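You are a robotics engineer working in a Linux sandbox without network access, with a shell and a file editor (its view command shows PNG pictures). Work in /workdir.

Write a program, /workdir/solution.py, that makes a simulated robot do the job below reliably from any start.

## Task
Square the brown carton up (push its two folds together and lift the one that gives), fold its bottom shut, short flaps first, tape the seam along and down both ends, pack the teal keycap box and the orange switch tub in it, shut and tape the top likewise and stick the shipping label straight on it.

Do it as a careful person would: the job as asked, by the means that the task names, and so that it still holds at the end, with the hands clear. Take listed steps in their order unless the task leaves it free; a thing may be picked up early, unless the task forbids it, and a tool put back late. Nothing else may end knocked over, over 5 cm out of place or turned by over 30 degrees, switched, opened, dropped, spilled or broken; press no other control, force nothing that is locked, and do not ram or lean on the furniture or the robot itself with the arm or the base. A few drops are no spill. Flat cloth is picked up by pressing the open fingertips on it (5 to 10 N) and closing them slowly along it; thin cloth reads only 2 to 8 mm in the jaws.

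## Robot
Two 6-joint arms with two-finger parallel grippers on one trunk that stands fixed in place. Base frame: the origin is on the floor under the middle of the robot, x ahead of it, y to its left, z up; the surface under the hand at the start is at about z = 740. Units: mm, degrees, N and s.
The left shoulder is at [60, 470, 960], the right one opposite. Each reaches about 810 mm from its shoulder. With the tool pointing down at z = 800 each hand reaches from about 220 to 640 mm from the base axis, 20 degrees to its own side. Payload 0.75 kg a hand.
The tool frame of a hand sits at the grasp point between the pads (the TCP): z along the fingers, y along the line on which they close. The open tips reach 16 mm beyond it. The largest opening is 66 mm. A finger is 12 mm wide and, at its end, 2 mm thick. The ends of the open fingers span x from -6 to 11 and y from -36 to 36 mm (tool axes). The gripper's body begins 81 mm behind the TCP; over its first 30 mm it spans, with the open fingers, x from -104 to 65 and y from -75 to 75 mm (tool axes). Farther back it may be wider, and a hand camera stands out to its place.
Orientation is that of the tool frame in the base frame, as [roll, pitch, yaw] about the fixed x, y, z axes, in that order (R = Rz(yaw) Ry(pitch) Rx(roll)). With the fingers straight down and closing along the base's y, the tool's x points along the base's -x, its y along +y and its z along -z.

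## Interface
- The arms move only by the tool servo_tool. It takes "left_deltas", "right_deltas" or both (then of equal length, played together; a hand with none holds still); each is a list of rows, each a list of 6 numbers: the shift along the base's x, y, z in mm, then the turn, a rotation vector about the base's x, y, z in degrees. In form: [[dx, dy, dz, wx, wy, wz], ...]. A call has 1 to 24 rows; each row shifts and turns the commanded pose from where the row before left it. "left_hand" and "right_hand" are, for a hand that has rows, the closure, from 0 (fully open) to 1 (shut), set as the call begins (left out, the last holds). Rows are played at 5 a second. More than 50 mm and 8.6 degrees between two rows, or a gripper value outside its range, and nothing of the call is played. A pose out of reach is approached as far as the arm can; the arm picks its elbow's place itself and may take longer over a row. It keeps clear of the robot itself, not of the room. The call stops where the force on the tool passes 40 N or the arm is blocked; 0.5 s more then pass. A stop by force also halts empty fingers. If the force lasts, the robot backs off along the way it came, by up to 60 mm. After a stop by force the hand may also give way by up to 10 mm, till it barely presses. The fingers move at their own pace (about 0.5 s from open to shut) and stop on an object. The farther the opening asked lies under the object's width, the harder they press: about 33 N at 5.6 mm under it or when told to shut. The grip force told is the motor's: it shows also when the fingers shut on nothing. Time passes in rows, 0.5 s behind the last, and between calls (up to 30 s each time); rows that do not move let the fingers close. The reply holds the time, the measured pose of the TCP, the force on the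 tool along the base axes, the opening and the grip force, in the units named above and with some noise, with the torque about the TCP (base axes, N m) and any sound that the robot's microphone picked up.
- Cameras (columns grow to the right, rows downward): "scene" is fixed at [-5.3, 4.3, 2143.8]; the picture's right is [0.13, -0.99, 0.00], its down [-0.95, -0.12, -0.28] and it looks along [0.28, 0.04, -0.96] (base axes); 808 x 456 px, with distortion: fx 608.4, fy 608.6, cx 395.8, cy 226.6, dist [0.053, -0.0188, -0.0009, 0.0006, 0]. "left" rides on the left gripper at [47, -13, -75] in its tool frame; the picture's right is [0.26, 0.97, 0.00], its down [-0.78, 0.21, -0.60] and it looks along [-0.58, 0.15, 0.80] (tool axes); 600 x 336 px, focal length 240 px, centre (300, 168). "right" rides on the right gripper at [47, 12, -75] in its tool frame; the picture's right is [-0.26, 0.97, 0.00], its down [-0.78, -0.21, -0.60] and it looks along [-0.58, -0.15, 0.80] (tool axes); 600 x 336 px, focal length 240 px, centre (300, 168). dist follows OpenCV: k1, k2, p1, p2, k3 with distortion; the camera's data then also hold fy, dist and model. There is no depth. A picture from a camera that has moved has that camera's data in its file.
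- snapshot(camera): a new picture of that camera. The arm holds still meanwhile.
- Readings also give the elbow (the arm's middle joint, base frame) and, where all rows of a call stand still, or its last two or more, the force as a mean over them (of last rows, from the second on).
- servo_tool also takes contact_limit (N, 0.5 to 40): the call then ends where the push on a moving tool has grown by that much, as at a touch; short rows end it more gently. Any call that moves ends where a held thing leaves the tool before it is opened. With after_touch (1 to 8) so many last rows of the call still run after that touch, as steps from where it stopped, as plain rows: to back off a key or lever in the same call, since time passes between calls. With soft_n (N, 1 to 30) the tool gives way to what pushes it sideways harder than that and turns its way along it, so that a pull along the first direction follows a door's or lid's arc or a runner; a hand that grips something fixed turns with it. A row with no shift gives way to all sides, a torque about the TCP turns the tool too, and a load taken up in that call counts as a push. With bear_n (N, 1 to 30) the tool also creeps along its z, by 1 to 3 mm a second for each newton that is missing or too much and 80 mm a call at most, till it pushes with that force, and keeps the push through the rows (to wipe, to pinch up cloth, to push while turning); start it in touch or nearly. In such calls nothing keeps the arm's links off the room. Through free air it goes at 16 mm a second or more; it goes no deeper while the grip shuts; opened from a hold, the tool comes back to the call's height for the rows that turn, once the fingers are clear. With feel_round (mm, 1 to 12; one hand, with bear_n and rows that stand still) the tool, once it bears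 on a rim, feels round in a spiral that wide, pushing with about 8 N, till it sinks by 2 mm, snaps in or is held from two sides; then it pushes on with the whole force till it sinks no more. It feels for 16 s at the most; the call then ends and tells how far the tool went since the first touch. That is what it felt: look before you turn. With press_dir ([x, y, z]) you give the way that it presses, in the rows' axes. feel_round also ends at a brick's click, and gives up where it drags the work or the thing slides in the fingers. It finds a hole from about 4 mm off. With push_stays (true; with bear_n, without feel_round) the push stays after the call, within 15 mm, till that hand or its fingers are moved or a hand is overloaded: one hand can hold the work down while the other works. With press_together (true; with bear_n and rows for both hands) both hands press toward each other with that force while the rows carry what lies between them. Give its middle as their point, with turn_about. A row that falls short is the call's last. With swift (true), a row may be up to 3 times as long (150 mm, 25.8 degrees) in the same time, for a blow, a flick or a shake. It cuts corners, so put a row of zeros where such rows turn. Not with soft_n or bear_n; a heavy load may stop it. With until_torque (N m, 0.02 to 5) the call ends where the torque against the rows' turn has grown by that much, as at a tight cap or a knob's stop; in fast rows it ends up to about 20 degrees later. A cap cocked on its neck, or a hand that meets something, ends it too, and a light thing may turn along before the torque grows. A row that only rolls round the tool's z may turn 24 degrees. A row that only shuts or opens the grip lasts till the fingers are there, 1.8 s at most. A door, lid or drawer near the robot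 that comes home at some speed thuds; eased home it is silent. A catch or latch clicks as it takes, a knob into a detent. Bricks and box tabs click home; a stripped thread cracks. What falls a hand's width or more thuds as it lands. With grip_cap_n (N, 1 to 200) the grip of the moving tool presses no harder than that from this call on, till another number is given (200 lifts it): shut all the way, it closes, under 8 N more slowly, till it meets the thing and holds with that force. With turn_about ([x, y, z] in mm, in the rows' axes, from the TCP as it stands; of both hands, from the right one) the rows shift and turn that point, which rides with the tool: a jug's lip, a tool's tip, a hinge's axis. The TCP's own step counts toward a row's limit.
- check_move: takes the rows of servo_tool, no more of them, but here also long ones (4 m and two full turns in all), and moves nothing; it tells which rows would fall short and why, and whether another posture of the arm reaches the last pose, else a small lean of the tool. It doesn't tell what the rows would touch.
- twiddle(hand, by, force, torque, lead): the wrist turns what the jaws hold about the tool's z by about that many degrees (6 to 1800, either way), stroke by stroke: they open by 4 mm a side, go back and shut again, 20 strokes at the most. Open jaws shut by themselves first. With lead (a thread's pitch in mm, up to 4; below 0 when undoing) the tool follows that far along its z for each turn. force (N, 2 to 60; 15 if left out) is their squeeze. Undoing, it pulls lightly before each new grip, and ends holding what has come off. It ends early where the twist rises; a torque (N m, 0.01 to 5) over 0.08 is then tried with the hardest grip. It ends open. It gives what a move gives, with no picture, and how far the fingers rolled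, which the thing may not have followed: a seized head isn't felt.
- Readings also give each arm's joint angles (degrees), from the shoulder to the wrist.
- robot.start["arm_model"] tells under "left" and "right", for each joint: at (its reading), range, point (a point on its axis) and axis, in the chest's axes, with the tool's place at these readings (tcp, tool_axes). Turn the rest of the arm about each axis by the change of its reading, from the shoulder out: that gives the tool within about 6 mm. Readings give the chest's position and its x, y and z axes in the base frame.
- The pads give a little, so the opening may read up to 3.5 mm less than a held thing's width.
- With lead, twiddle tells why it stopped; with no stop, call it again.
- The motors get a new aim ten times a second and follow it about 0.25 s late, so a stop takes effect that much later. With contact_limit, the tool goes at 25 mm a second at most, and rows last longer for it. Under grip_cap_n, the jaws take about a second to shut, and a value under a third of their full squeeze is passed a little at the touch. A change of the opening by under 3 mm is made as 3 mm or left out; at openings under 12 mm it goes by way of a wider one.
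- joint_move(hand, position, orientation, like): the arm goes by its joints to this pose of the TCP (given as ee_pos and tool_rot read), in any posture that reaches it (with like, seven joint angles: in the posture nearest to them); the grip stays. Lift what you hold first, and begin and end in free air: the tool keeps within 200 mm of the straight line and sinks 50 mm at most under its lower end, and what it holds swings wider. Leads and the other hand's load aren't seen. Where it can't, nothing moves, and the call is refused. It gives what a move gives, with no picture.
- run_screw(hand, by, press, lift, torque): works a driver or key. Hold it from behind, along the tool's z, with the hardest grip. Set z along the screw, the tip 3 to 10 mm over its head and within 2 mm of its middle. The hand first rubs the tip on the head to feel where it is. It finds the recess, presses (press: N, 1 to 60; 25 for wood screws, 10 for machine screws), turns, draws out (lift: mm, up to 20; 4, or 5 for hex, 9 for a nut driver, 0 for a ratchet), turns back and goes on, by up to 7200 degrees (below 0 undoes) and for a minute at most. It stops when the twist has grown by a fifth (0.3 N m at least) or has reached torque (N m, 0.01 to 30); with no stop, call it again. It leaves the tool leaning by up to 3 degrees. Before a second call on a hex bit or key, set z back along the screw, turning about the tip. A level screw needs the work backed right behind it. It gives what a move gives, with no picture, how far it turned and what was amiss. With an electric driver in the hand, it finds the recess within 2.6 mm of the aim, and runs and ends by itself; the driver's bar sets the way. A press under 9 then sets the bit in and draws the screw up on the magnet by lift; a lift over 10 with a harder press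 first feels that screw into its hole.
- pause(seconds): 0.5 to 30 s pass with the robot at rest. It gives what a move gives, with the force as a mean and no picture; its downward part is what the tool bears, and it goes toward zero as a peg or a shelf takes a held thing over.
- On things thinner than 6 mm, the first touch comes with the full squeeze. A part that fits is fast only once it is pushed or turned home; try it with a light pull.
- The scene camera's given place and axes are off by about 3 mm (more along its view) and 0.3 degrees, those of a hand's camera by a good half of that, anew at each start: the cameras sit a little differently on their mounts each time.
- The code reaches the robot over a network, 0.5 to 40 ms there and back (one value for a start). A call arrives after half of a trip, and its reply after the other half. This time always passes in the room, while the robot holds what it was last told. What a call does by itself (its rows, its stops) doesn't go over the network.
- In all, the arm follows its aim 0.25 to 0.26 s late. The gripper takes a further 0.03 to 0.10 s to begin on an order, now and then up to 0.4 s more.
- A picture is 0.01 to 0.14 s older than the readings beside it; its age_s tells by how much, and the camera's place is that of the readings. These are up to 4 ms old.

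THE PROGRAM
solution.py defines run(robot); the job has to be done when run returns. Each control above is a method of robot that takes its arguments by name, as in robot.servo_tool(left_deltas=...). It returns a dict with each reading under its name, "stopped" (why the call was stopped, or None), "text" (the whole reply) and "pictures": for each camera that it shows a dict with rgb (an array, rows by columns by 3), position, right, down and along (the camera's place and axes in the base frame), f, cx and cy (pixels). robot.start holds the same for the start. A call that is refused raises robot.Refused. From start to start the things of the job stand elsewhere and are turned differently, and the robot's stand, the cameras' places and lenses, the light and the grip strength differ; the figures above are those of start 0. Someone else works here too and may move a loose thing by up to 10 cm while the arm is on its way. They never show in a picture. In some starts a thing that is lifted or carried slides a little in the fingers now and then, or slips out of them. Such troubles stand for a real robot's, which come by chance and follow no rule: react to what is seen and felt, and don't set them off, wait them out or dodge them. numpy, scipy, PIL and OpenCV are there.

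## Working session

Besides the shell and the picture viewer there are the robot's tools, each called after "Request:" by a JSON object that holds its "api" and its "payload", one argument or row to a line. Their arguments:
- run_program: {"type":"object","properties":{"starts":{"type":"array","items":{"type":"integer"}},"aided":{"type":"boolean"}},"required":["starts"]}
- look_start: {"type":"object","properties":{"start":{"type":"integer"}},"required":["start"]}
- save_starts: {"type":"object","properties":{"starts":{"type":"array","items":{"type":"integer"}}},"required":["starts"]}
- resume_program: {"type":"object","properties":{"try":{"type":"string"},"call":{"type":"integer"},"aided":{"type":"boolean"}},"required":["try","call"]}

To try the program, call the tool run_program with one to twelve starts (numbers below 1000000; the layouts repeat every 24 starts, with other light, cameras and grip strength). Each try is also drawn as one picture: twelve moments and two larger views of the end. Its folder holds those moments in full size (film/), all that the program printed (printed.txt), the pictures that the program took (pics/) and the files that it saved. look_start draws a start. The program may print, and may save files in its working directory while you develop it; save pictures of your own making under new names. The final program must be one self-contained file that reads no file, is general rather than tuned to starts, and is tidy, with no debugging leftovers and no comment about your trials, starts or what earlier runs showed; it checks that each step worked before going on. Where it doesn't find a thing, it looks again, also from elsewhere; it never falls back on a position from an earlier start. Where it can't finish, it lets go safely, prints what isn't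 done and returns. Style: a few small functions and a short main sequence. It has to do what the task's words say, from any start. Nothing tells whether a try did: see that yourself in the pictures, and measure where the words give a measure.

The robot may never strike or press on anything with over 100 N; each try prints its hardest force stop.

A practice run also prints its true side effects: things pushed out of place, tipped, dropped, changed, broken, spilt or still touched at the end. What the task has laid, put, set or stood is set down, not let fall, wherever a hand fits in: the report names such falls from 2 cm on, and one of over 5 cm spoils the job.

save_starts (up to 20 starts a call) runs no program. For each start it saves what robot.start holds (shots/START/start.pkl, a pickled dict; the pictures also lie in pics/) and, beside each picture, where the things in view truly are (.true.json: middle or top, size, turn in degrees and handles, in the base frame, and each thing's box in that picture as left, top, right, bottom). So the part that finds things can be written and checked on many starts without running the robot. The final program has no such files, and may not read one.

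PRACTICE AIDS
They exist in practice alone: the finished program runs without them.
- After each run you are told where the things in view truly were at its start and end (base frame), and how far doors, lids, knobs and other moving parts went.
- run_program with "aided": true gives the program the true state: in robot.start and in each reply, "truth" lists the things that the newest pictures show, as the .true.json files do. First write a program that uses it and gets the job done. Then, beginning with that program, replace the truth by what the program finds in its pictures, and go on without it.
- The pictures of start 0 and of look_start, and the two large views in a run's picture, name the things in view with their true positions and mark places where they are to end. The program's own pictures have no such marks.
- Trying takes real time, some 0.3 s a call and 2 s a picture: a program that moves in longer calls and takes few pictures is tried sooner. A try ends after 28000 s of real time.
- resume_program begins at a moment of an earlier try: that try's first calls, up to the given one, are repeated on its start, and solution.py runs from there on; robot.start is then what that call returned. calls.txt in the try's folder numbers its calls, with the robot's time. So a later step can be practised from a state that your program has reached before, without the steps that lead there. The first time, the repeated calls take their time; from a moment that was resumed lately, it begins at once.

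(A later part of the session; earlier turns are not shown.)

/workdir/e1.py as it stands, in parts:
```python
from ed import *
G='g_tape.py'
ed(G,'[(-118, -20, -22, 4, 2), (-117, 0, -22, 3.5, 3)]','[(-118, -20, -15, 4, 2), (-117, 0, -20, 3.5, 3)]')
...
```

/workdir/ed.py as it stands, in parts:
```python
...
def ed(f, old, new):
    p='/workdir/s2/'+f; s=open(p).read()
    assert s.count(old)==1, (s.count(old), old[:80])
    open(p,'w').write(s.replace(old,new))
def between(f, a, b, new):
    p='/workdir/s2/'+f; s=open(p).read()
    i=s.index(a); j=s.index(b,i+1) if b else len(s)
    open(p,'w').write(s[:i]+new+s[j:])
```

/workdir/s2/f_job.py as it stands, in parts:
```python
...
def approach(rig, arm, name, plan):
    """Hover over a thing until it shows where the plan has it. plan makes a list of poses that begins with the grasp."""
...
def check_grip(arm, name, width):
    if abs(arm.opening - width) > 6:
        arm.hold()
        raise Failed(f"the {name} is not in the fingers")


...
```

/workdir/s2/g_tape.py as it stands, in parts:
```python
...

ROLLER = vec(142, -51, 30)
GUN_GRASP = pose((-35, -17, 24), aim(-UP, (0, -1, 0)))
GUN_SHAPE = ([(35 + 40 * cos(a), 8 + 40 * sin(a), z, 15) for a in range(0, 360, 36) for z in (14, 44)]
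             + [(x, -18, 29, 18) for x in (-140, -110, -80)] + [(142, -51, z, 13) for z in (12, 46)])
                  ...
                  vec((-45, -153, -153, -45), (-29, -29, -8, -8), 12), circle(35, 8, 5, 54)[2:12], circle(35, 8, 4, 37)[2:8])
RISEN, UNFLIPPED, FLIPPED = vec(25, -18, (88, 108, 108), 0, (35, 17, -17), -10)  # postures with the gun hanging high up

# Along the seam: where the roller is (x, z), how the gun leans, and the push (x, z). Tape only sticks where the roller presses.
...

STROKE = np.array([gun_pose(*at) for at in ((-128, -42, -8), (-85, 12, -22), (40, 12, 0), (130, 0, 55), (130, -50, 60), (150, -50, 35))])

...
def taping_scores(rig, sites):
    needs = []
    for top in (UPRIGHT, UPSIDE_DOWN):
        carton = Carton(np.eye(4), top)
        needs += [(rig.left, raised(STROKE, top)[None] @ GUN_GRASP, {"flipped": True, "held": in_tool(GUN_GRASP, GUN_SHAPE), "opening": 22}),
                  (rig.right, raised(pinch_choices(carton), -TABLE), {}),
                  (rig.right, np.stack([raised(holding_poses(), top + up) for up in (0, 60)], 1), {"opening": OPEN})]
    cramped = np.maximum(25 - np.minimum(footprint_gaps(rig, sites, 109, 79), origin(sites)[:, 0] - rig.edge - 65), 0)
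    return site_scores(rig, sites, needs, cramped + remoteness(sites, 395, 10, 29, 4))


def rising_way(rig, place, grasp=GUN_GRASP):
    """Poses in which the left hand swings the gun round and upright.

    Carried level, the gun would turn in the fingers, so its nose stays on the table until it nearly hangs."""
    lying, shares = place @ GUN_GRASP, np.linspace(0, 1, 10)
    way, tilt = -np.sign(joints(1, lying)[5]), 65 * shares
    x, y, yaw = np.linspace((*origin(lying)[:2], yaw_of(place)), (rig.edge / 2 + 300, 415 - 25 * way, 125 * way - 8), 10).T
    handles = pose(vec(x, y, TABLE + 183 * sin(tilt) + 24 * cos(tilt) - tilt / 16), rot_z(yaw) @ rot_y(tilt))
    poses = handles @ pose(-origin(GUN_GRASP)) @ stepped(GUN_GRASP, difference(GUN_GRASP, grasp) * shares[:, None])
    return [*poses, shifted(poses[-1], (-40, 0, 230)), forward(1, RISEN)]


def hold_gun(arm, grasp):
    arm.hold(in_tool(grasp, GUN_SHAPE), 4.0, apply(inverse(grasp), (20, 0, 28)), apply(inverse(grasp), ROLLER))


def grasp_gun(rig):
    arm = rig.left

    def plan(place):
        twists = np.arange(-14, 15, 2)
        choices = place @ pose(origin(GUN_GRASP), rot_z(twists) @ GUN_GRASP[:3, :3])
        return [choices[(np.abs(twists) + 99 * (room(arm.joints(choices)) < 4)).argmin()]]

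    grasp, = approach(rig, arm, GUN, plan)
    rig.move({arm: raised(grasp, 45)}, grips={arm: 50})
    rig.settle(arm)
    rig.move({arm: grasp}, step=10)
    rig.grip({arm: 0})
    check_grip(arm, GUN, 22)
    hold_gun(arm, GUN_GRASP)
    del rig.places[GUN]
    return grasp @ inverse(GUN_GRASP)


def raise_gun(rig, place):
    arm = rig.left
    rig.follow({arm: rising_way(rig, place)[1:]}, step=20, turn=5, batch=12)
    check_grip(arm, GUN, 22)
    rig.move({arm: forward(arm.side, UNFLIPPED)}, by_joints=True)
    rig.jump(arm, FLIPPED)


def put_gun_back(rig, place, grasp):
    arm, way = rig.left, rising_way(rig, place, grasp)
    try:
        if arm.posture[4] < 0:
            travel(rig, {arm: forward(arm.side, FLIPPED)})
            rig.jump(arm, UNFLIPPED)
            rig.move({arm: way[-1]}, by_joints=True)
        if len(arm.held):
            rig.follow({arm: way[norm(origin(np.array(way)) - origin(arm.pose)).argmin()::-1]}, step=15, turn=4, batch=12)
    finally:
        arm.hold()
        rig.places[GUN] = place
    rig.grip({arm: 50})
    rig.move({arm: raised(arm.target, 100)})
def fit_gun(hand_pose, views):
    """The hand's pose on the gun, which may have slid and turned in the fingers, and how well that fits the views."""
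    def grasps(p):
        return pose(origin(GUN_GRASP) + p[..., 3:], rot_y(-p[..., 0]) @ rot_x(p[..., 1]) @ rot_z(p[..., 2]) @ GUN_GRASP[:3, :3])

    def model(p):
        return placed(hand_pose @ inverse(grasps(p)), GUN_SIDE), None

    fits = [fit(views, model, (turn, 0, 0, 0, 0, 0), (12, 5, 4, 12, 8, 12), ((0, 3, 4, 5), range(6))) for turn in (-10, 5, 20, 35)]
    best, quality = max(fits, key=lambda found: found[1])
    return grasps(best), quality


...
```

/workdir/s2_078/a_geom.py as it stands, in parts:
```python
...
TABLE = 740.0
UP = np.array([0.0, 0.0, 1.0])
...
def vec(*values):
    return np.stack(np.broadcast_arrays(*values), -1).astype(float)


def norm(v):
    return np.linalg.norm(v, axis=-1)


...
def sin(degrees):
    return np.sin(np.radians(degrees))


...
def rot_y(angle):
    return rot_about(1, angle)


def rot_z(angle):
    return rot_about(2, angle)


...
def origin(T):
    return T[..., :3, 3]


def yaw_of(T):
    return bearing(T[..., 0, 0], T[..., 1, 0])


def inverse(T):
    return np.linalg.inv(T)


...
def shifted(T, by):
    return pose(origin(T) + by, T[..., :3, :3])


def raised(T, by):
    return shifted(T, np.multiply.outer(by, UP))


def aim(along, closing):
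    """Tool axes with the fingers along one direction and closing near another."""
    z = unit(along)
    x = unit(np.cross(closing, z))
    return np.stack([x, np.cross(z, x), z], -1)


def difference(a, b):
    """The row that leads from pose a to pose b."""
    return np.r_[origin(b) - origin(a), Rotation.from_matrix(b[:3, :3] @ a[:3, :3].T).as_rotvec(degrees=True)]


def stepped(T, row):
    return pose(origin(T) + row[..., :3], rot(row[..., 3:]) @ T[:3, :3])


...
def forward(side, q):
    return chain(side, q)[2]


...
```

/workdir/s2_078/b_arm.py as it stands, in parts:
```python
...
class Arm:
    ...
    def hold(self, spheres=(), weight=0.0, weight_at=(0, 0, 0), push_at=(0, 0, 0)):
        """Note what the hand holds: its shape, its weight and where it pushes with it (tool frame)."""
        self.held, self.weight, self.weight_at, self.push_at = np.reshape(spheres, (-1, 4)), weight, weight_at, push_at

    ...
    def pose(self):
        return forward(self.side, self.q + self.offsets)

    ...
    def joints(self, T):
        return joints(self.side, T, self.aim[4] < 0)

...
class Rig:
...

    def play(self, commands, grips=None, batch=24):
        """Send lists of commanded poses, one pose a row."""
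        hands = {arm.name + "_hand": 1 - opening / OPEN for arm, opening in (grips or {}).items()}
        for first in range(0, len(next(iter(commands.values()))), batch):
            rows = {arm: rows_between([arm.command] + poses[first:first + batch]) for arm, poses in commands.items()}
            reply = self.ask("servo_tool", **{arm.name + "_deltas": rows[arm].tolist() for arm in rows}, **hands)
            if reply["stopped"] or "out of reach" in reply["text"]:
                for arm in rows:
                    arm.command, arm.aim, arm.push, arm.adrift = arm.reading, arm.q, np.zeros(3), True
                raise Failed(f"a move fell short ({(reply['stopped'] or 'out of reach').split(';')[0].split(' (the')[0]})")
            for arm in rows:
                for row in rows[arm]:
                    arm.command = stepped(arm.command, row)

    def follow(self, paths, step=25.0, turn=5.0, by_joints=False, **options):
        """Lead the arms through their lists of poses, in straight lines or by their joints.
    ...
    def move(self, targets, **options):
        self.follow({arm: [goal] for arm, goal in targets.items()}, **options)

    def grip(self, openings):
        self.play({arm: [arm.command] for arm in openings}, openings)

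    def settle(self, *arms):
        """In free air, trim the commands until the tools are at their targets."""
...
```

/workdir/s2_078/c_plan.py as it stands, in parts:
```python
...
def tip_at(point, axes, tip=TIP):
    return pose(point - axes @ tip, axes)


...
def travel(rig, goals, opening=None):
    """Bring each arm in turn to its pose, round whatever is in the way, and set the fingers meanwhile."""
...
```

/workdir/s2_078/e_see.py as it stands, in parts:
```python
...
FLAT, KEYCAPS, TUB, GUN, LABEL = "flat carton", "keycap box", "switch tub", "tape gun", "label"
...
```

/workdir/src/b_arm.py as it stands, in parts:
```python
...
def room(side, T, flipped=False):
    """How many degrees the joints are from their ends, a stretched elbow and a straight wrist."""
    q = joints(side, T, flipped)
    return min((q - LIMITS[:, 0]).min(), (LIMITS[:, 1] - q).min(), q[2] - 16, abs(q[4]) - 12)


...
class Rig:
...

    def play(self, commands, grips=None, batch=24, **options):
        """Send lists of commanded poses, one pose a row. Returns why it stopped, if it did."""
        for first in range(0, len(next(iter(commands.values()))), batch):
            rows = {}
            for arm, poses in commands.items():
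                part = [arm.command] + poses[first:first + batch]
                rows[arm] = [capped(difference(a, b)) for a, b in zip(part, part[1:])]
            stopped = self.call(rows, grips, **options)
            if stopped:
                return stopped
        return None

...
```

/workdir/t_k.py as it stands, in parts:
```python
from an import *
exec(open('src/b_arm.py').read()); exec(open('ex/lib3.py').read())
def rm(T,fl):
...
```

```bash
cd /workdir; cat s2/f_job.py | tail -n +331; cat s2/h_main.py; cat ex/t1.py; ls ex; cat mk.sh
```

```text
    def tips():
        return np.array([apply(rig.left.pose, TIP), apply(rig.right.pose, PAD)])

    def span():
        return norm(np.subtract(*tips()))

    travel(rig, poses_of(both(16, (70, 70))), {rig.left: 0, rig.right: OPEN})
    rig.move(both(16, (10, 10)))
    rig.move(both(16, (-6, -6), down=3), step=5)
    wanted = tips()[:, 2] + (3.5, 6)
    heights = wanted - TABLE
    for _ in range(8):
        rig.move(both(14, heights + 10))
        for goals in (both(6, heights), both(0, heights, 3), both(0, heights, 21)):
            rig.move(goals, step=4)
            miss = wanted - tips()[:, 2]
            log('fold miss', miss, 'span', round(span(), 1))  # DEV
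            if span() < 345:
                rig.move(both(14, heights + 2), step=8)
                raise Failed("the fingers slid over the folds")
            if np.abs(miss).max() > 2.2:
                heights = heights + miss
                break
        else:
            before = span()
            rig.move(both(0, heights, 21, 9), step=5, batch=1)
            rig.follow(together([both(0, heights, 17, 16), both(0, heights, 10, 28)]), step=10, batch=1)
            log('gain', round(before - span(), 1))  # DEV
            if 5 < before - span() < 25:
                rig.follow(together([both(0, heights, push, angle) for push, angle in ((5, 45), (3, 60), (2, 75), (2, 90))]), step=8)
                return wall
            rig.move(both(0, heights, 5), step=10)
        rig.move(both(14, heights + 2), step=6)
    raise Failed("no fold of the flat carton gives")


def wedge_open(rig, wall):
    """While the right finger holds the walls up, bend a short flap in so that they stay so."""
    left, right = rig.arms
    rig.move({right: pushing(wall, fold_poses(-6, (0, 0), 90)[1], -2, 0, -24)}, step=6)
    rig.move({left: wall @ shifted(fold_poses(0, angle=90)[0], (-35, 0, 67))})
    rig.move({left: wall @ shifted(wedge_pose(0), (-30, 0, 40))}, by_joints=True)
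    rig.move({left: wall @ shifted(wedge_pose(0), (-12, 0, 0))})
    rig.follow({left: [pushing(wall, wedge_pose(angle), *vec(cos(angle), sin(angle), 0) * min(3, angle / 10))
                       for angle in range(0, 116, 23)]}, step=10, batch=3)
    rig.follow({left: [wall @ T for T in (*map(wedge_pose, (85, 55, 20)), shifted(wedge_pose(0), (-30, 0, 40)))]}, step=15)
    rig.move({right: shifted(right.pose, wall[:3, :3] @ (10, 0, 20))}, step=8)
    rig.move({right: shifted(right.pose, wall[:3, :3] @ (40, 0, 50))})


def square_up(rig):
    rig.carton = None
    wall = push_folds(rig)
    wedge_open(rig, wall)
    rig.carton = LyingCarton(wall, UPSIDE_DOWN, 6, (50, 0, 0, 0))
    observe(rig, skew=15)
    del rig.places[FLAT]


def stand_up(rig):
    """Take the lying carton between both hands and stand it bottom up."""
    carton = rig.carton
    if not isinstance(carton, LyingCarton):
        return
    lying, *_, standing = way = standing_way(raised(carton.frame, -carton.top), carton.skew)
    spins = {arm: CLAMP_SPINS[best_of(rig, arm, clamp_choices(arm.side, way), (), OPEN, cost=6 * np.abs(sin(CLAMP_SPINS)))]
             for arm in rig.arms}

    def both(frame, gap, push=0):
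        return {arm: pushing(frame, clamp_pose(arm.side, gap, spins[arm], frame is lying), arm.side * push, 0, 0) for arm in rig.arms}

    travel(rig, poses_of(both(way[1], 45)), OPEN)
    rig.move(both(lying, 45))
    rig.follow(together([both(lying, 0), both(lying, 0, 9)]), step=8)
    rig.carton = Carton(standing @ pose((0, 0, -17), rot_x(90) @ rot_z(180)), UPSIDE_DOWN, carton.skew, carton.flaps)
    rig.follow(together([both(frame, 0, 9) for frame in way[1:-1]]), step=15, turn=6, batch=12)
    rig.follow(together([both(standing, 0, 9), both(raised(standing, 2), 6)]), step=5)
    rig.follow(together([both(raised(standing, 5), 40), both(way[-3], 50)]), step=15)
    try:
        observe(rig, skew=15)
    except Failed:
        rig.carton = carton
        raise


# ---------------------------------------------------------------- folding the flaps

LED = 49  # the angle to which the right long flap is led over the short ones


def sprung(angle):
    """The angle to which a flap springs back from an angle that it was creased to."""
    return np.sign(angle) * np.clip(0.6 * abs(angle) - 7, 0, 70)


def push_along(rig, paths):
    """Lead hands along their paths a little at a time, and give up where they are held back."""
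    for first in range(0, len(next(iter(paths.values()))), 2):
        rig.follow({arm: path[first:first + 2] for arm, path in paths.items()}, step=10)
        if max(norm(origin(arm.pose) - origin(arm.target)) for arm in paths) > 24:
            raise Failed("a flap is stuck")


class Stroke:
    """A plan for a fingertip that pushes a flap to an angle.

    holds are choices for the hand's pose about that fingertip, and force is the push on the flap, outward."""
    opening = 0

    def __init__(self, rig, arm, flap, end, holds, force, obstacles):
        self.arm, self.carton, self.flap, self.holds, self.force = arm, rig.carton, flap, holds, force
        self.begin, self.end = min(rig.carton.flaps[flap], 50), end
        choices = [self.spot(angle) for angle in np.linspace(self.begin, end, 4)] + [self.start(), self.release()[-1]]
        self.holds = holds[best_of(rig, arm, np.stack(choices, 1), [obstacles] * 5, self.opening)]

    def spot(self, angle, off=0, up=0):
        point = self.touch(angle) - (off * np.sign(self.force), 0, 0)
        return shifted(self.holds, apply(self.carton.flap(self.flap, angle), point) + up * UP)

    def start(self):
        return self.spot(self.begin, 20, 50)

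    def bend(self):
        return [(self.spot(angle), self.carton.flap(self.flap, angle)[:3, 0] * self.force * min(1, i / 2))
                for i, angle in enumerate(np.linspace(self.begin, self.end, 10))]

    def release(self):
        angles = np.linspace(self.end, sprung(self.end), 4)[1:]
        return [self.spot(angle, 6 if self.end > 100 else 20) for angle in angles] + [self.spot(angles[-1], 20, 50)]


class Tucking(Stroke):
    """Folds a short flap into the carton."""

    def __init__(self, rig, arm, flap):
        super().__init__(rig, arm, flap, 110, tip_at(0, leaning(10, 20, 28, 36)), -4, own_half(rig.carton, flap))

    def touch(self, angle):
        return vec(4 + max(0, 45 - angle) / 5, 0, 57)


class Wedging(Stroke):
    """Folds the far short flap in between the long walls, which keeps them square, with the inner finger of the open hand.

    The outer finger ends behind the wall, as a stop against the other hand's push."""
    opening = OPEN

    def __init__(self, rig):
        super().__init__(rig, rig.left, FAR, 110, straddles(rig.carton, FAR, (5, 12, 20), range(-20, 21, 5)), -4, own_half(rig.carton, FAR))

    def touch(self, angle):
        return vec(2 + max(0, 30 - angle) / 4, 0, 57 / sin(max(angle, 90)))


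class Spreading(Stroke):
    """Bends a long flap outward."""

    def __init__(self, rig, arm, flap):
        super().__init__(rig, arm, flap, -85, tip_at(0, leaning(10, 20, 28)), 4, own_half(rig.carton, flap))

    def touch(self, angle):
        return vec(-4, 0, 56)


class Shutting(Stroke):
    """Folds a long flap in with the inner finger of the open hand. The outer one ends beside the wall, as a stop."""
    opening = OPEN

    def __init__(self, rig, arm, end):
        flap = LEFT if arm is rig.left else RIGHT
        super().__init__(rig, arm, flap, end, straddles(rig.carton, flap, [20], range(-30, 31, 10)), -5, arm_blocks(rig.other(arm)))

    def touch(self, angle):
        return vec(3 + max(0, -angle) / 3, -30 * self.arm.side, 56)


def own_half(carton, flap):
    """What a hand at a flap has to keep clear of: the neighbouring walls and flaps, and the other hand's half of the carton."""
    return carton.blocks(range(1 - flap % 2, 8, 2)) + [block(carton.flap(flap, 0), (-400, -300, 0), ((-107, -68)[flap % 2], 300, 400))]


def straddles(carton, flap, tilts, leans):
    """Poses of an open hand about its inner fingertip, with the outer one lower and beyond the hinge of a flap."""
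    return np.array([tip_at(0, carton.flap(flap, 0)[:3, :3] @ rot_y(tilt) @ aim(-UP, (spin, 0, 0)) @ rot_y(lean), PAD * (1, spin, 1))
                     for spin in (1, -1) for tilt in tilts for lean in leans])


def push_flaps(rig, strokes, in_turn=False):
    """Push flaps, each with its hand, and let them spring back."""
    travel(rig, {stroke.arm: stroke.start() for stroke in strokes}, {stroke.arm: stroke.opening for stroke in strokes})
    rig.move({stroke.arm: stroke.spot(stroke.begin, 18) for stroke in strokes})
    for group in [[stroke] for stroke in strokes] if in_turn else [strokes]:
        push_along(rig, {stroke.arm: stroke.bend() for stroke in group})
    let_spring(rig, strokes)


def let_spring(rig, strokes):
    rig.wait()
    rig.follow({stroke.arm: stroke.release() for stroke in strokes}, step=14)
    for stroke in strokes:
        rig.carton.flaps[stroke.flap] = sprung(stroke.end)


def pinch_pose(carton, angle, spin, back=0, inward=0):
    """The right hand round the near end of the right long flap."""
    return carton.flap(RIGHT, angle) @ hand((-inward, -56 - back * sin(50), 10 + back * cos(50)), (0, sin(50), -cos(50)), (spin, 0, 0))


def pinch_choices(carton):
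    return np.array([[pinch_pose(carton, angle, spin, back) for angle, back in ((-10, 0), (LED, 0), (LED, 100))] for spin in (1, -1)])


def lead_long_flap(rig, spin):
    """The short flaps stand up enough to block the long ones: hold them down and lead the right long flap over them."""
    (left, right), carton = rig.arms, rig.carton
    first = np.clip(carton.flaps[RIGHT], -15, 20)

    def on_short(axes, angle, off=4, up=0):
        return tip_at(apply(carton.flap(FAR, angle), (off, 8, 50)) + (up - 2) * UP, axes)

    leaned = Carton(carton.frame, carton.top, carton.skew, (90, carton.flaps[LEFT], 90, LED))
    axes = best_axes(rig, left, lambda axes: [on_short(axes, 95), on_short(axes, 50, 15, 50)],
                     [leaned.blocks((1, 5, 7)) + hand_blocks(pinch_pose(carton, LED, spin))], (10, 20, 28))
    above = pinch_pose(carton, first, spin, inward=5)
    travel(rig, {left: on_short(axes, 50, 15, 50), right: raised(above, 90)}, {left: 0, right: 56})
    rig.settle(right)
    push_along(rig, {left: [on_short(axes, 50, 15), on_short(axes, 75), (on_short(axes, 97), -1.5 * UP)],
                     right: [raised(above, 45), raised(above, 18), pinch_pose(carton, first, spin)]})
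    rig.move({right: pinch_pose(carton, 22, spin)})
    rig.grip({right: 0})
    if right.opening < 1.5:
        raise Failed("the long flap is not between the fingers")
    rig.follow({right: [pinch_pose(carton, angle, spin) for angle in (31, 40, LED)]}, step=10, turn=4, batch=3)
    rig.move({left: on_short(axes, 90, up=100)})
    carton.flaps[[FAR, NEAR, RIGHT]] = 88, 88, LED


def press_flat(rig, arm):
    """Press the long flap on a hand's side flat and keep it so. Returns the stroke."""
    stroke = Shutting(rig, arm, 97)
    travel(rig, {arm: stroke.start()}, OPEN)
    rig.move({arm: stroke.spot(stroke.begin, 18)})
    push_along(rig, {arm: stroke.bend()})
    rig.carton.flaps[stroke.flap] = 90
    return stroke


def crease_long_flaps(rig):
    """Press the long flaps flat in turn, while the other hand holds the short flaps down and the carton in place."""
    (left, right), carton = rig.arms, rig.carton
    if carton.flaps[[LEFT, RIGHT]].max() > 33:
        strokes = [press_flat(rig, arm) for arm in rig.arms[::1 if carton.flaps[LEFT] > carton.flaps[RIGHT] else -1]]
    else:
        spin = (1, -1)[best_of(rig, right, pinch_choices(carton))]
        lead_long_flap(rig, spin)
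        strokes = [press_flat(rig, left)]
        rig.move({right: pinch_pose(carton, LED - 8, spin, inward=-9)}, step=3, grips={right: 38})
        rig.move({right: pinch_pose(carton, LED - 8, spin, 100, -9)}, step=12)
        carton.flaps[RIGHT] = sprung(LED)
        strokes.append(press_flat(rig, right))
    let_spring(rig, strokes)
    carton.flaps[[FAR, NEAR]] = 88


def tuck_short_flaps(rig):
    for _ in range(4):
        angles = rig.carton.flaps
        if angles[[FAR, NEAR]].min() > 52 and abs(rig.carton.skew) < 9:
            return
        slack = rig.carton.top == UPSIDE_DOWN
        push_flaps(rig, [Wedging(rig) if slack else Tucking(rig, rig.left, FAR), Tucking(rig, rig.right, NEAR)], in_turn=slack)
        observe(rig, skew=15)
    raise Failed("the short flaps do not stay folded")


def fold_long_flaps(rig):
    """Crease both long flaps so that they lean far over the short ones."""
    for _ in range(6):
        angles = rig.carton.flaps[[LEFT, RIGHT]]
        if angles.min() > 35:
            return
        swivel(rig)
        if angles.min() < -18:
            push_flaps(rig, [Shutting(rig, arm, 8) for arm in rig.arms])
        else:
            crease_long_flaps(rig)
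        observe(rig)
    raise Failed("the long flaps do not fold over the short ones")


def swivel(rig, tolerance=5):
    """Draw the open carton by a long flap to where it can be taped."""
    arm = rig.left
    for _ in range(5):
        carton = rig.carton
        site = better_site(rig, taping_scores, raised(carton.frame, -carton.top),
                           np.arange(max(rig.edge + 100, 320), 440, 12), range(-40, 150, 15), range(15, 46, 4), tolerance=tolerance)
        if site is None:
            return
        off = difference(carton.frame, raised(site, carton.top))
        way = stepped(carton.frame, off * np.linspace(0, 1, 5)[:, None]) @ inverse(carton.frame)
        which = RIGHT if carton.flaps[LEFT] > 25 else LEFT
        flap = carton.flap(which, carton.flaps[which])
        pinches = [flap @ pose((0, 0, FLAP - 35), rot_x(tilt) @ aim(-UP, (spin, 0, 0))) for spin in (1, -1) for tilt in (-20, 0, 20)]
        choices = [[pinch @ pose((0, 0, -70)), *(way @ pinch), way[-1] @ pinch @ pose((0, 0, -70))] for pinch in pinches]
        above, *path, away = best_poses(rig, arm, choices, (), 40)
        travel(rig, {arm: above}, 40)
        rig.move({arm: path[0]}, step=15)
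        rig.grip({arm: 0})
        rig.follow({arm: path[1:]}, step=12)
        rig.grip({arm: 30})
        rig.move({arm: away})
        rig.carton = Carton(site, carton.top, carton.skew, carton.flaps)
        observe(rig, skew=abs(carton.skew) + 5)
    raise Failed("the carton does not go where it is to be taped")


# ---------------------------------------------------------------- the job

def clear_table(rig):
    for name in sorted((KEYCAPS, TUB), key=lambda name: origin(rig.places[name])[1]):
        persist(rig, set_aside, name)
    park(rig, rig.right)


def fold_flaps(rig):
    tuck_short_flaps(rig)
    fold_long_flaps(rig)


def fill(rig):
    swivel(rig)
    spread_long_flaps(rig)
    for name in (KEYCAPS, TUB):
        if name in rig.places:
            pack(rig, name)


STEPS = [survey, clear_table, square_up, stand_up, fold_flaps, tape_seam, turn_over, fill, fold_flaps, tape_seam, stick_label, park]

def run_tape(rig, grasp):
    (left, right), carton = rig.arms, rig.carton
    def lead(stations, step=6, pic=False):
        for x, z, lean, forward_push, upward_push in stations:
            rig.move({left: pushing(carton.frame, gun_pose(x, z, lean) @ grasp, forward_push, 0, upward_push)}, step=step)
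            tape_note(rig, grasp, (x, z, lean, forward_push, upward_push))
            if pic: View(rig, right)
    held = hold_flaps(rig); View(rig)
    lead([(-140, 20, -8, 0, 0)], step=15)
    res = []
    for lean, push in [(-22, 6), (-3, 2.5), (-16, 6), (-6, 2.5), (-12, 6), (-9, 2.5), (-16, 2.5), (-22, 2.5), (-30, 4), (-12, 4), (-16, 4)]:
        rig.move({left: carton.frame @ gun_pose(-130, -40, lean) @ grasp}, step=15); rig.heard = ""
        lead([(-118, -40, lean, push, 0)]); rig.wait(); res.append((lean, push, rig.heard))
        if "rip" in rig.heard and (lean, push) != (-16, 4):
            rig.follow({left: [carton.frame @ gun_pose(*at) @ grasp for at in ((-135, -40, lean), (-140, 35, -12))]}, step=15)
    log('RES', res)
    lead([(-118, -20, -16, 4, 2), (-117, 0, -20, 3.5, 3)] + ONTO_THE_TOP)
    rig.move({right: raised(held, 60)}, step=12)
    rig.move({right: shifted(held, 60 * UP - 170 * carton.frame[:3, 1])})
    lead([(-75, 9, 0, 0, -12), (-25, 10, 10, 1, -17), (40, 10, 10, 1, -17), (85, 10, 11, 1, -17)], step=10)
    axes = leaning(10, 20, 30, 40); at = apply(carton.frame, (-5, -52, 0)); poses = tip_at(at, axes)
    eye = poses @ right.eye; look = unit(apply(carton.frame, (112, 0, 0)) - origin(eye))
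    cost = 200 * np.maximum(0.85 - (look * eye[:, :3, 2]).sum(1), 0)
    i = best_of(rig, right, np.stack([poses, raised(poses, 40)], 1), [carton.blocks(range(4)) + arm_blocks(left)] * 2, cost=cost); log('cost', cost[i])
    travel(rig, {right: raised(poses[i], 40)}, 0); rig.move({right: raised(poses[i], 12)}); rig.move({right: (poses[i], -16 * UP)}, step=6)
    View(rig, right)
    lead(DOWN_THE_FAR_END + CUTTING + [(150, -50, 35, 0, 0), (160, 90, 10, 0, 0)], pic=True)
    raise Failed('end')

def experiment(rig):
    place = grasp_gun(rig); raise_gun(rig, place); run_tape(rig, measure_gun(rig))
c0.py
catch.py
e1.py
e10.py
e11.py
e12.py
e13.py
e14.py
e15.py
e16.py
e17.py
e18.py
e19.py
e2.py
e20.py
e21.py
e22.py
e23.py
e24.py
e3.py
e4.py
e5.py
e6.py
e7.py
e8.py
e9.py
fric.py
g1.py
g2.py
gunlook.py
h1.py
lib.py
lib2.py
lib3.py
lib4.py
sq1.py
t1.py
#!/bin/bash
# mk.sh [last step | experiment file] : build a development solution.py
cd /workdir; cat s2/[a-z]_*.py > solution.py
case "$1" in [0-9]*) echo "LAST = $1" >> solution.py;; ?*) cat "$1" >> solution.py;; esac; python3 -c "import solution"
```

```bash
cd /workdir; cat dry.py; sed -n 1,200p s2/z_dev.py | grep -n "def " ; grep -n "def tape_note" -A14 s2/z_dev.py; grep -n "def gun_note" -A10 s2/z_dev.py; cat ts.py | head -40
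```

```text
# dry run of the job on a kinematic stand-in: dry.py [-v] starts...
import sys,os,pickle,glob,types,time,traceback
src=''.join(open(f).read() for f in sorted(glob.glob('/workdir/s2/[a-z]_*.py'))); exec(compile(src,'solution.py','exec'))
V='-v' in sys.argv; SAG=SAG*0; PLAY=PLAY*0; PLAY_BY_LOAD=PLAY_BY_LOAD*0
def log(*a):
    s=' '.join(map(str,a))
    if V or not s.startswith((' ','fold miss','gain','cut')): print('   ',s)
class Fake:
    Refused=ZeroDivisionError
    def __init__(s): s.start=pickle.load(open('/workdir/shots/0/start.pkl','rb')); s.worst={}
    def reply(s):
        r=dict(stopped=None,text='heard: rip snap\n')
        for a in s.rig.arms:
            T=s.T[a.name]; r[a.name+'_ee_pos']=origin(T); r[a.name+'_tool_rot']=Rotation.from_matrix(T[:3,:3]).as_euler('xyz',True); r[a.name+'_grip_width']=max(s.o[a.name],2.4)
            r[a.name+'_joint angles']=[0]*5+[a.aim[4],0]
        return r
    def pause(s,**k): return s.reply()
    def joint_move(s,hand,position,orientation,like): s.T[hand]=pose(position,Rotation.from_euler('xyz',orientation,True).as_matrix()); r=s.reply(); r[hand+'_joint angles'][5]=like[5]; return r
    def servo_tool(s,**k):
        D.calls+=1; P={}
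        for a in s.rig.arms:
            s.o[a.name]=OPEN*(1-k[a.name+'_hand']) if a.name+'_hand' in k else s.o[a.name]; P[a]=[]
            for row in k.get(a.name+'_deltas',[]): s.T[a.name]=stepped(s.T[a.name],np.array(row)); P[a].append(s.T[a.name])
        r=s.reply()
        for a in s.rig.arms: a.read(r)
        for a,Ts in P.items():
            if not Ts: continue
            q=a.joints(np.array(Ts)); sp=np.r_[hand_spheres(a,s.o[a.name])[16:],a.held]
            sets={'furn%d'%i:[b] for i,b in enumerate(s.rig.furniture)}; sets.update({n:[block(T,*b) for b in THINGS[n].boxes] for n,T in s.rig.places.items()})
            sets['arm']=arm_blocks(s.rig.other(a))
            for n,B in sets.items():
                g=gaps(a,q[-1:] if n=='arm' else q,sp,B).min()
                if g<3 and not (n=='furn0' and len(a.held)): key=(where2(),a.name[0],n); s.worst[key]=min(s.worst.get(key,99),round(g))
            if room(q).min()<2: s.worst[(where2(),a.name[0],'room')]=round(room(q).min())
        return r
def where2():
    f=inspect.currentframe().f_back.f_back
    while f.f_code.co_name in SKIP: f=f.f_back
    return f.f_code.co_name
def note(*a): pass
def stage(*a,**k): pass
tape_note=find_note=check_grip=note
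def check_tape(rig): rig.carton.flaps[:]=90
carton_note=note
def votes(*a): return np.ones(99)
def label_on_carton(rig):
    D.lab=not getattr(D,'lab',0); return None if D.lab else np.eye(4)
gun_note=note
def fit(*a): return np.zeros(3),1
def fit_gun(*a): return GUN_GRASP,1
def View(*a): return None
def find(rig,views,name,*a,**k): return rig.places[name]
def _fitted(self,*a): return self,1
Carton.fitted=_fitted
def dry(s):
    fake=Fake(); rig=fake.rig=Rig(fake); fs=sorted(glob.glob('/workdir/lay/%d.pkl'%s)); rig.__dict__.update(pickle.load(open(fs[-1],'rb')))
    rig.furniture=rig.furniture[:4]+[block(pose(shoulder(arm.side)), (-55, -55, -130), (55, 55, 45)) for arm in rig.arms]
    fake.T={a.name:forward(a.side,PARKED[a.name]) for a in rig.arms}; fake.o={a.name:66 for a in rig.arms}
    for a in rig.arms: a.aim=PARKED[a.name]; a.read(fake.reply()); a.command=a.reading
    D.calls=0; t=time.time(); print('start',s,'edge',rig.edge)
    for step in STEPS[1:LAST]:
        try: step(rig)
        except Failed as e: trouble_note(step,e); break
    print('    calls',D.calls,'cpu',round(time.time()-t),' '.join('%s/%s/%s:%d'%(*k,v) for k,v in fake.worst.items()))
    return rig
if __name__=='__main__':
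    LAST=int(os.environ.get('LAST',99))
    for s in sys.argv[1:]:
        if s!='-v': dry(int(s))
6:def log(*a):
9:def where():
13:def tstate():
17:def note(rig, r, args):
31:def keep(rig, v):
35:def plan_note(arm, scores): log(' ' * int(scores.max() > 3) + 'plan', where(), arm.name[0], round(scores.max()))
36:def route_note(arm, way, margin):
38:def site_note(rig, sites, score, cost, needs, but):
40:def trouble_note(step, trouble): log('TROUBLE', step.__name__, str(trouble)[:95], '#%d' % D.calls, [(f.name, f.lineno) for f in traceback.extract_tb(trouble.__traceback__) if f.name not in SKIP][-2:])
41:def true_place(T, name):
45:def find_note(rig, name, match, guess, found, quality):
57:def true_state(K, guess, gauge):
77:def carton_note(old, c, quality, n):
86:def true_slip(rig, t):
91:def gun_note(rig, grasp, quality):
95:def tape_note(rig, grasp, want):
103:    def __init__(s, robot): s._r = robot; s.start = robot.start; s.Refused = robot.Refused; D.truth = robot.start.get('truth'); D.known = {t['name']: t for t in D.truth or []}
104:    def __getattr__(s, name):
105:        def g(**kw):
110:def stage(rig, name, **extra):
114:def restore(rig, d):
119:def run(robot):
95:def tape_note(rig, grasp, want):
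96-    T = inverse(rig.carton.frame) @ rig.left.pose @ inverse(grasp); s = ''
97-    for t in D.truth or []:
98-        if t['name'] == 'blue tape gun':
99-            c, h = apply(inverse(rig.carton.frame) @ D.gauge, [t['centre'], t['handles'][0]]); u = unit(c - h); v = unit(np.cross((0, 1, 0), u))
100-            a = bearing(93, 17); x, y = cos(a) * u - sin(a) * v, sin(a) * u + cos(a) * v; s = 'T%s%d' % ((c + 142 * x - 51 * y).round(), round(bearing(-x[2], -x[0])))
101-    log(' roller', want, apply(T, ROLLER).round(), round(bearing(-T[2, 0], -T[0, 0])), s, 'w%.1f' % rig.left.opening)
102-class Counting:
103-    def __init__(s, robot): s._r = robot; s.start = robot.start; s.Refused = robot.Refused; D.truth = robot.start.get('truth'); D.known = {t['name']: t for t in D.truth or []}
104-    def __getattr__(s, name):
105-        def g(**kw):
106-            D.calls += 1; r = getattr(s._r, name)(**kw); D.truth = r.get('truth', D.truth); D.t = r.get('t', D.t)
107-            D.known.update({t['name']: t for t in r.get('truth', [])})
108-            return r
109-        return g
91:def gun_note(rig, grasp, quality):
92-    s = 'gun q%.2f %s' % (quality, difference(GUN_GRASP, grasp))
93-    if 'blue tape gun' in D.known: x, G = true_slip(rig, D.known['blue tape gun']); s += ' true %s roller err %s' % (x, apply(G @ inverse(grasp), ROLLER) - ROLLER)
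94-    log(s)
95-def tape_note(rig, grasp, want):
96-    T = inverse(rig.carton.frame) @ rig.left.pose @ inverse(grasp); s = ''
97-    for t in D.truth or []:
98-        if t['name'] == 'blue tape gun':
99-            c, h = apply(inverse(rig.carton.frame) @ D.gauge, [t['centre'], t['handles'][0]]); u = unit(c - h); v = unit(np.cross((0, 1, 0), u))
100-            a = bearing(93, 17); x, y = cos(a) * u - sin(a) * v, sin(a) * u + cos(a) * v; s = 'T%s%d' % ((c + 142 * x - 51 * y).round(), round(bearing(-x[2], -x[0])))
101-    log(' roller', want, apply(T, ROLLER).round(), round(bearing(-T[2, 0], -T[0, 0])), s, 'w%.1f' % rig.left.opening)
# ts.py RUN_START pic indices : true carton state at pictures
from off import *
import solution as S
a=sys.argv[1:]; n,s=a[0].split('_'); d='runs/%03d_start%s'%(int(n),s); P=pickle.load(open(d+'/dump.pkl','rb'))['pics']
for i in eval('list(range(len(P)))[%s]'%a[1]):
    p=P[i]; K={t['name']:t for t in p['truth'] or []}
    t=S.true_state(K,p['carton'][1][2],p['gauge']) if p['carton'] else None
    print(i,p['cam'],p['call'],p['where'],'known',np.round(p['carton'][1]) if p['carton'] else '','true',None if t is None else np.round(t), K.get('brown carton',{}).get('tilt'), K.get('brown carton',{}).get('centre'))
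```

```bash
cd /workdir; cp -r s2 s2_085; cat > /tmp/e.py <<'EOF'
from ed import *
ed('g_tape.py', '''ROLLER = vec(142, -51, 30)
GUN_GRASP = pose((-35, -17, 24), aim(-UP, (0, -1, 0)))
''', '''def gun_grasp(slant):
    """The left hand on the tape gun's handle. Fingers that lie slantwise across it are not pried apart so easily."""
    return pose((-45, -17, 29), rot_y(-slant) @ aim(-UP, (0, -1, 0))) @ pose((0, 0, 5))


ROLLER, NOSE, SLANT = vec(142, -51, 30), vec(148, 0, 0), 37
FIRST_GRASP, GUN_GRASP = gun_grasp(0), gun_grasp(SLANT)
''')
ed('g_tape.py', '''RISEN, UNFLIPPED, FLIPPED = vec(25, -18, (88, 108, 108), 0, (35, 17, -17), -10)  # postures with the gun hanging high up
''', '''RISEN = vec(25, -18, 90, 0, 65, -10)  # a posture with the gun hanging high up
''')
ed('g_tape.py', '''{"flipped": True, "held"''', '''{"held"''')
ed('g_tape.py', '''(130, 0, 55), (130, -50, 60)''', '''(130, 0, 53), (130, -50, 55)''')
between('g_tape.py', 'def rising_way', 'def hold_gun', '''def rising_way(rig, place, grasp=GUN_GRASP):
    """Poses in which the left hand lets the gun turn slantwise in its fingers, and then those in which it swings it upright.

    The gun's nose stays on the table until it nearly hangs."""
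    shares = np.linspace(0, 1, 7)
    tipped = place @ tip_at(NOSE, rot_y(SLANT * shares), NOSE)
    slanting = tipped @ stepped(FIRST_GRASP, difference(FIRST_GRASP, grasp) * shares[:, None])
    way = -np.sign(joints(1, slanting[0])[5])
    x, y, yaw, tilt = np.linspace((*origin(tipped[-1])[:2], yaw_of(place), SLANT),
                                  (rig.edge / 2 + 290, 415 - 10 * way, 125 * way - 8, 65), 9)[1:].T
    swinging = pose(vec(x, y, TABLE + NOSE[0] * sin(tilt) - 2), rot_z(yaw) @ rot_y(tilt)) @ grasp
    return list(slanting), [*swinging, shifted(swinging[-1], (-40, 0, 200)), forward(1, RISEN)]


''')
between('g_tape.py', 'def grasp_gun', 'def fit_gun', '''def grasp_gun(rig):
    arm = rig.left

    def plan(place):
        twists = np.arange(-14, 15, 2)
        choices = place @ pose(origin(FIRST_GRASP), rot_z(twists) @ FIRST_GRASP[:3, :3])
        return [choices[(np.abs(twists) + 99 * (room(arm.joints(choices)) < 6)).argmin()]]

    grasp, = approach(rig, arm, GUN, plan)
    rig.move({arm: raised(grasp, 45)}, grips={arm: 50})
    rig.settle(arm)
    rig.move({arm: grasp}, step=10)
    rig.grip({arm: 0})
    check_grip(arm, GUN, 22)
    hold_gun(arm, GUN_GRASP)
    del rig.places[GUN]
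    return grasp @ inverse(FIRST_GRASP)


def raise_gun(rig, place):
    arm, (slanting, swinging) = rig.left, rising_way(rig, place)
    rig.follow({arm: slanting}, step=10, grip_cap_n=6)
    rig.move({arm: arm.target}, grip_cap_n=200)
    rig.follow({arm: swinging}, step=20, turn=5, batch=12)
    check_grip(arm, GUN, 22)


def put_gun_back(rig, place, grasp):
    arm, way = rig.left, np.concatenate(rising_way(rig, place, grasp))
    try:
        if origin(arm.pose)[1] < 300:
            travel(rig, {arm: way[-1]})
        if len(arm.held):
            rig.follow({arm: list(way[norm(origin(way) - origin(arm.pose)).argmin()::-1])}, step=15, turn=4, batch=12)
    finally:
        arm.hold()
        rig.places[GUN] = place
    rig.grip({arm: 50})
    rig.move({arm: raised(arm.target, 100)})


''')
ed('g_tape.py', 'for turn in (-10, 5, 20, 35)]', 'for turn in (-25, -10, 5)]')
ed('b_arm.py', 'def play(self, commands, grips=None, batch=24):', 'def play(self, commands, grips=None, batch=24, **options):')
ed('b_arm.py', 'for arm in rows}, **hands)', 'for arm in rows}, **hands, **options)')
EOF
python3 /tmp/e.py 2>&1 | tail -3; cp /tmp/e.py e_.py; python3 e_.py; grep -n "gun_grasp" s2/*.py; sed -n 86,90p s2/z_dev.py
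```

```text
s2/g_tape.py:5:def gun_grasp(slant):
s2/g_tape.py:11:FIRST_GRASP, GUN_GRASP = gun_grasp(0), gun_grasp(SLANT)
def true_slip(rig, t):
    c, h = apply(D.gauge, [t['centre'], t['handles'][0]]); T = rig.left.pose
    G = lambda p: shifted(GUN_GRASP, (p[1], 0, p[2])) @ pose((0, 0, 0), rot_y(p[0]))
    r = least_squares(lambda p: np.r_[(apply(T @ inverse(G(p)), [(0, 0, 29), (-93, -17, 29)]) - [c, h]).ravel(), p[1] * .1, p[2] * .1], [0, 0, 0])
    return r.x, G(r.x)Traceback (most recent call last):
  File "/workdir/e_.py", line 2, in <module>
    ed('g_tape.py', '''ROLLER = vec(142, -51, 30)
    ~~^^^^^^^^^^^^^^^^^^^^^^^^^^^^^^^^^^^^^^^^^^^
    GUN_GRASP = pose((-35, -17, 24), aim(-UP, (0, -1, 0)))
    ^^^^^^^^^^^^^^^^^^^^^^^^^^^^^^^^^^^^^^^^^^^^^^^^^^^^^^
    ...<6 lines>...
    FIRST_GRASP, GUN_GRASP = gun_grasp(0), gun_grasp(SLANT)
    ^^^^^^^^^^^^^^^^^^^^^^^^^^^^^^^^^^^^^^^^^^^^^^^^^^^^^^^
    ''')
    ^^^^
  File "/workdir/ed.py", line 4, in ed
    assert s.count(old)==1, (s.count(old), old[:80])
           ^^^^^^^^^^^^^^^
AssertionError: (0, 'ROLLER = vec(142, -51, 30)\nGUN_GRASP = pose((-35, -17, 24), aim(-UP, (0, -1, 0))')
```

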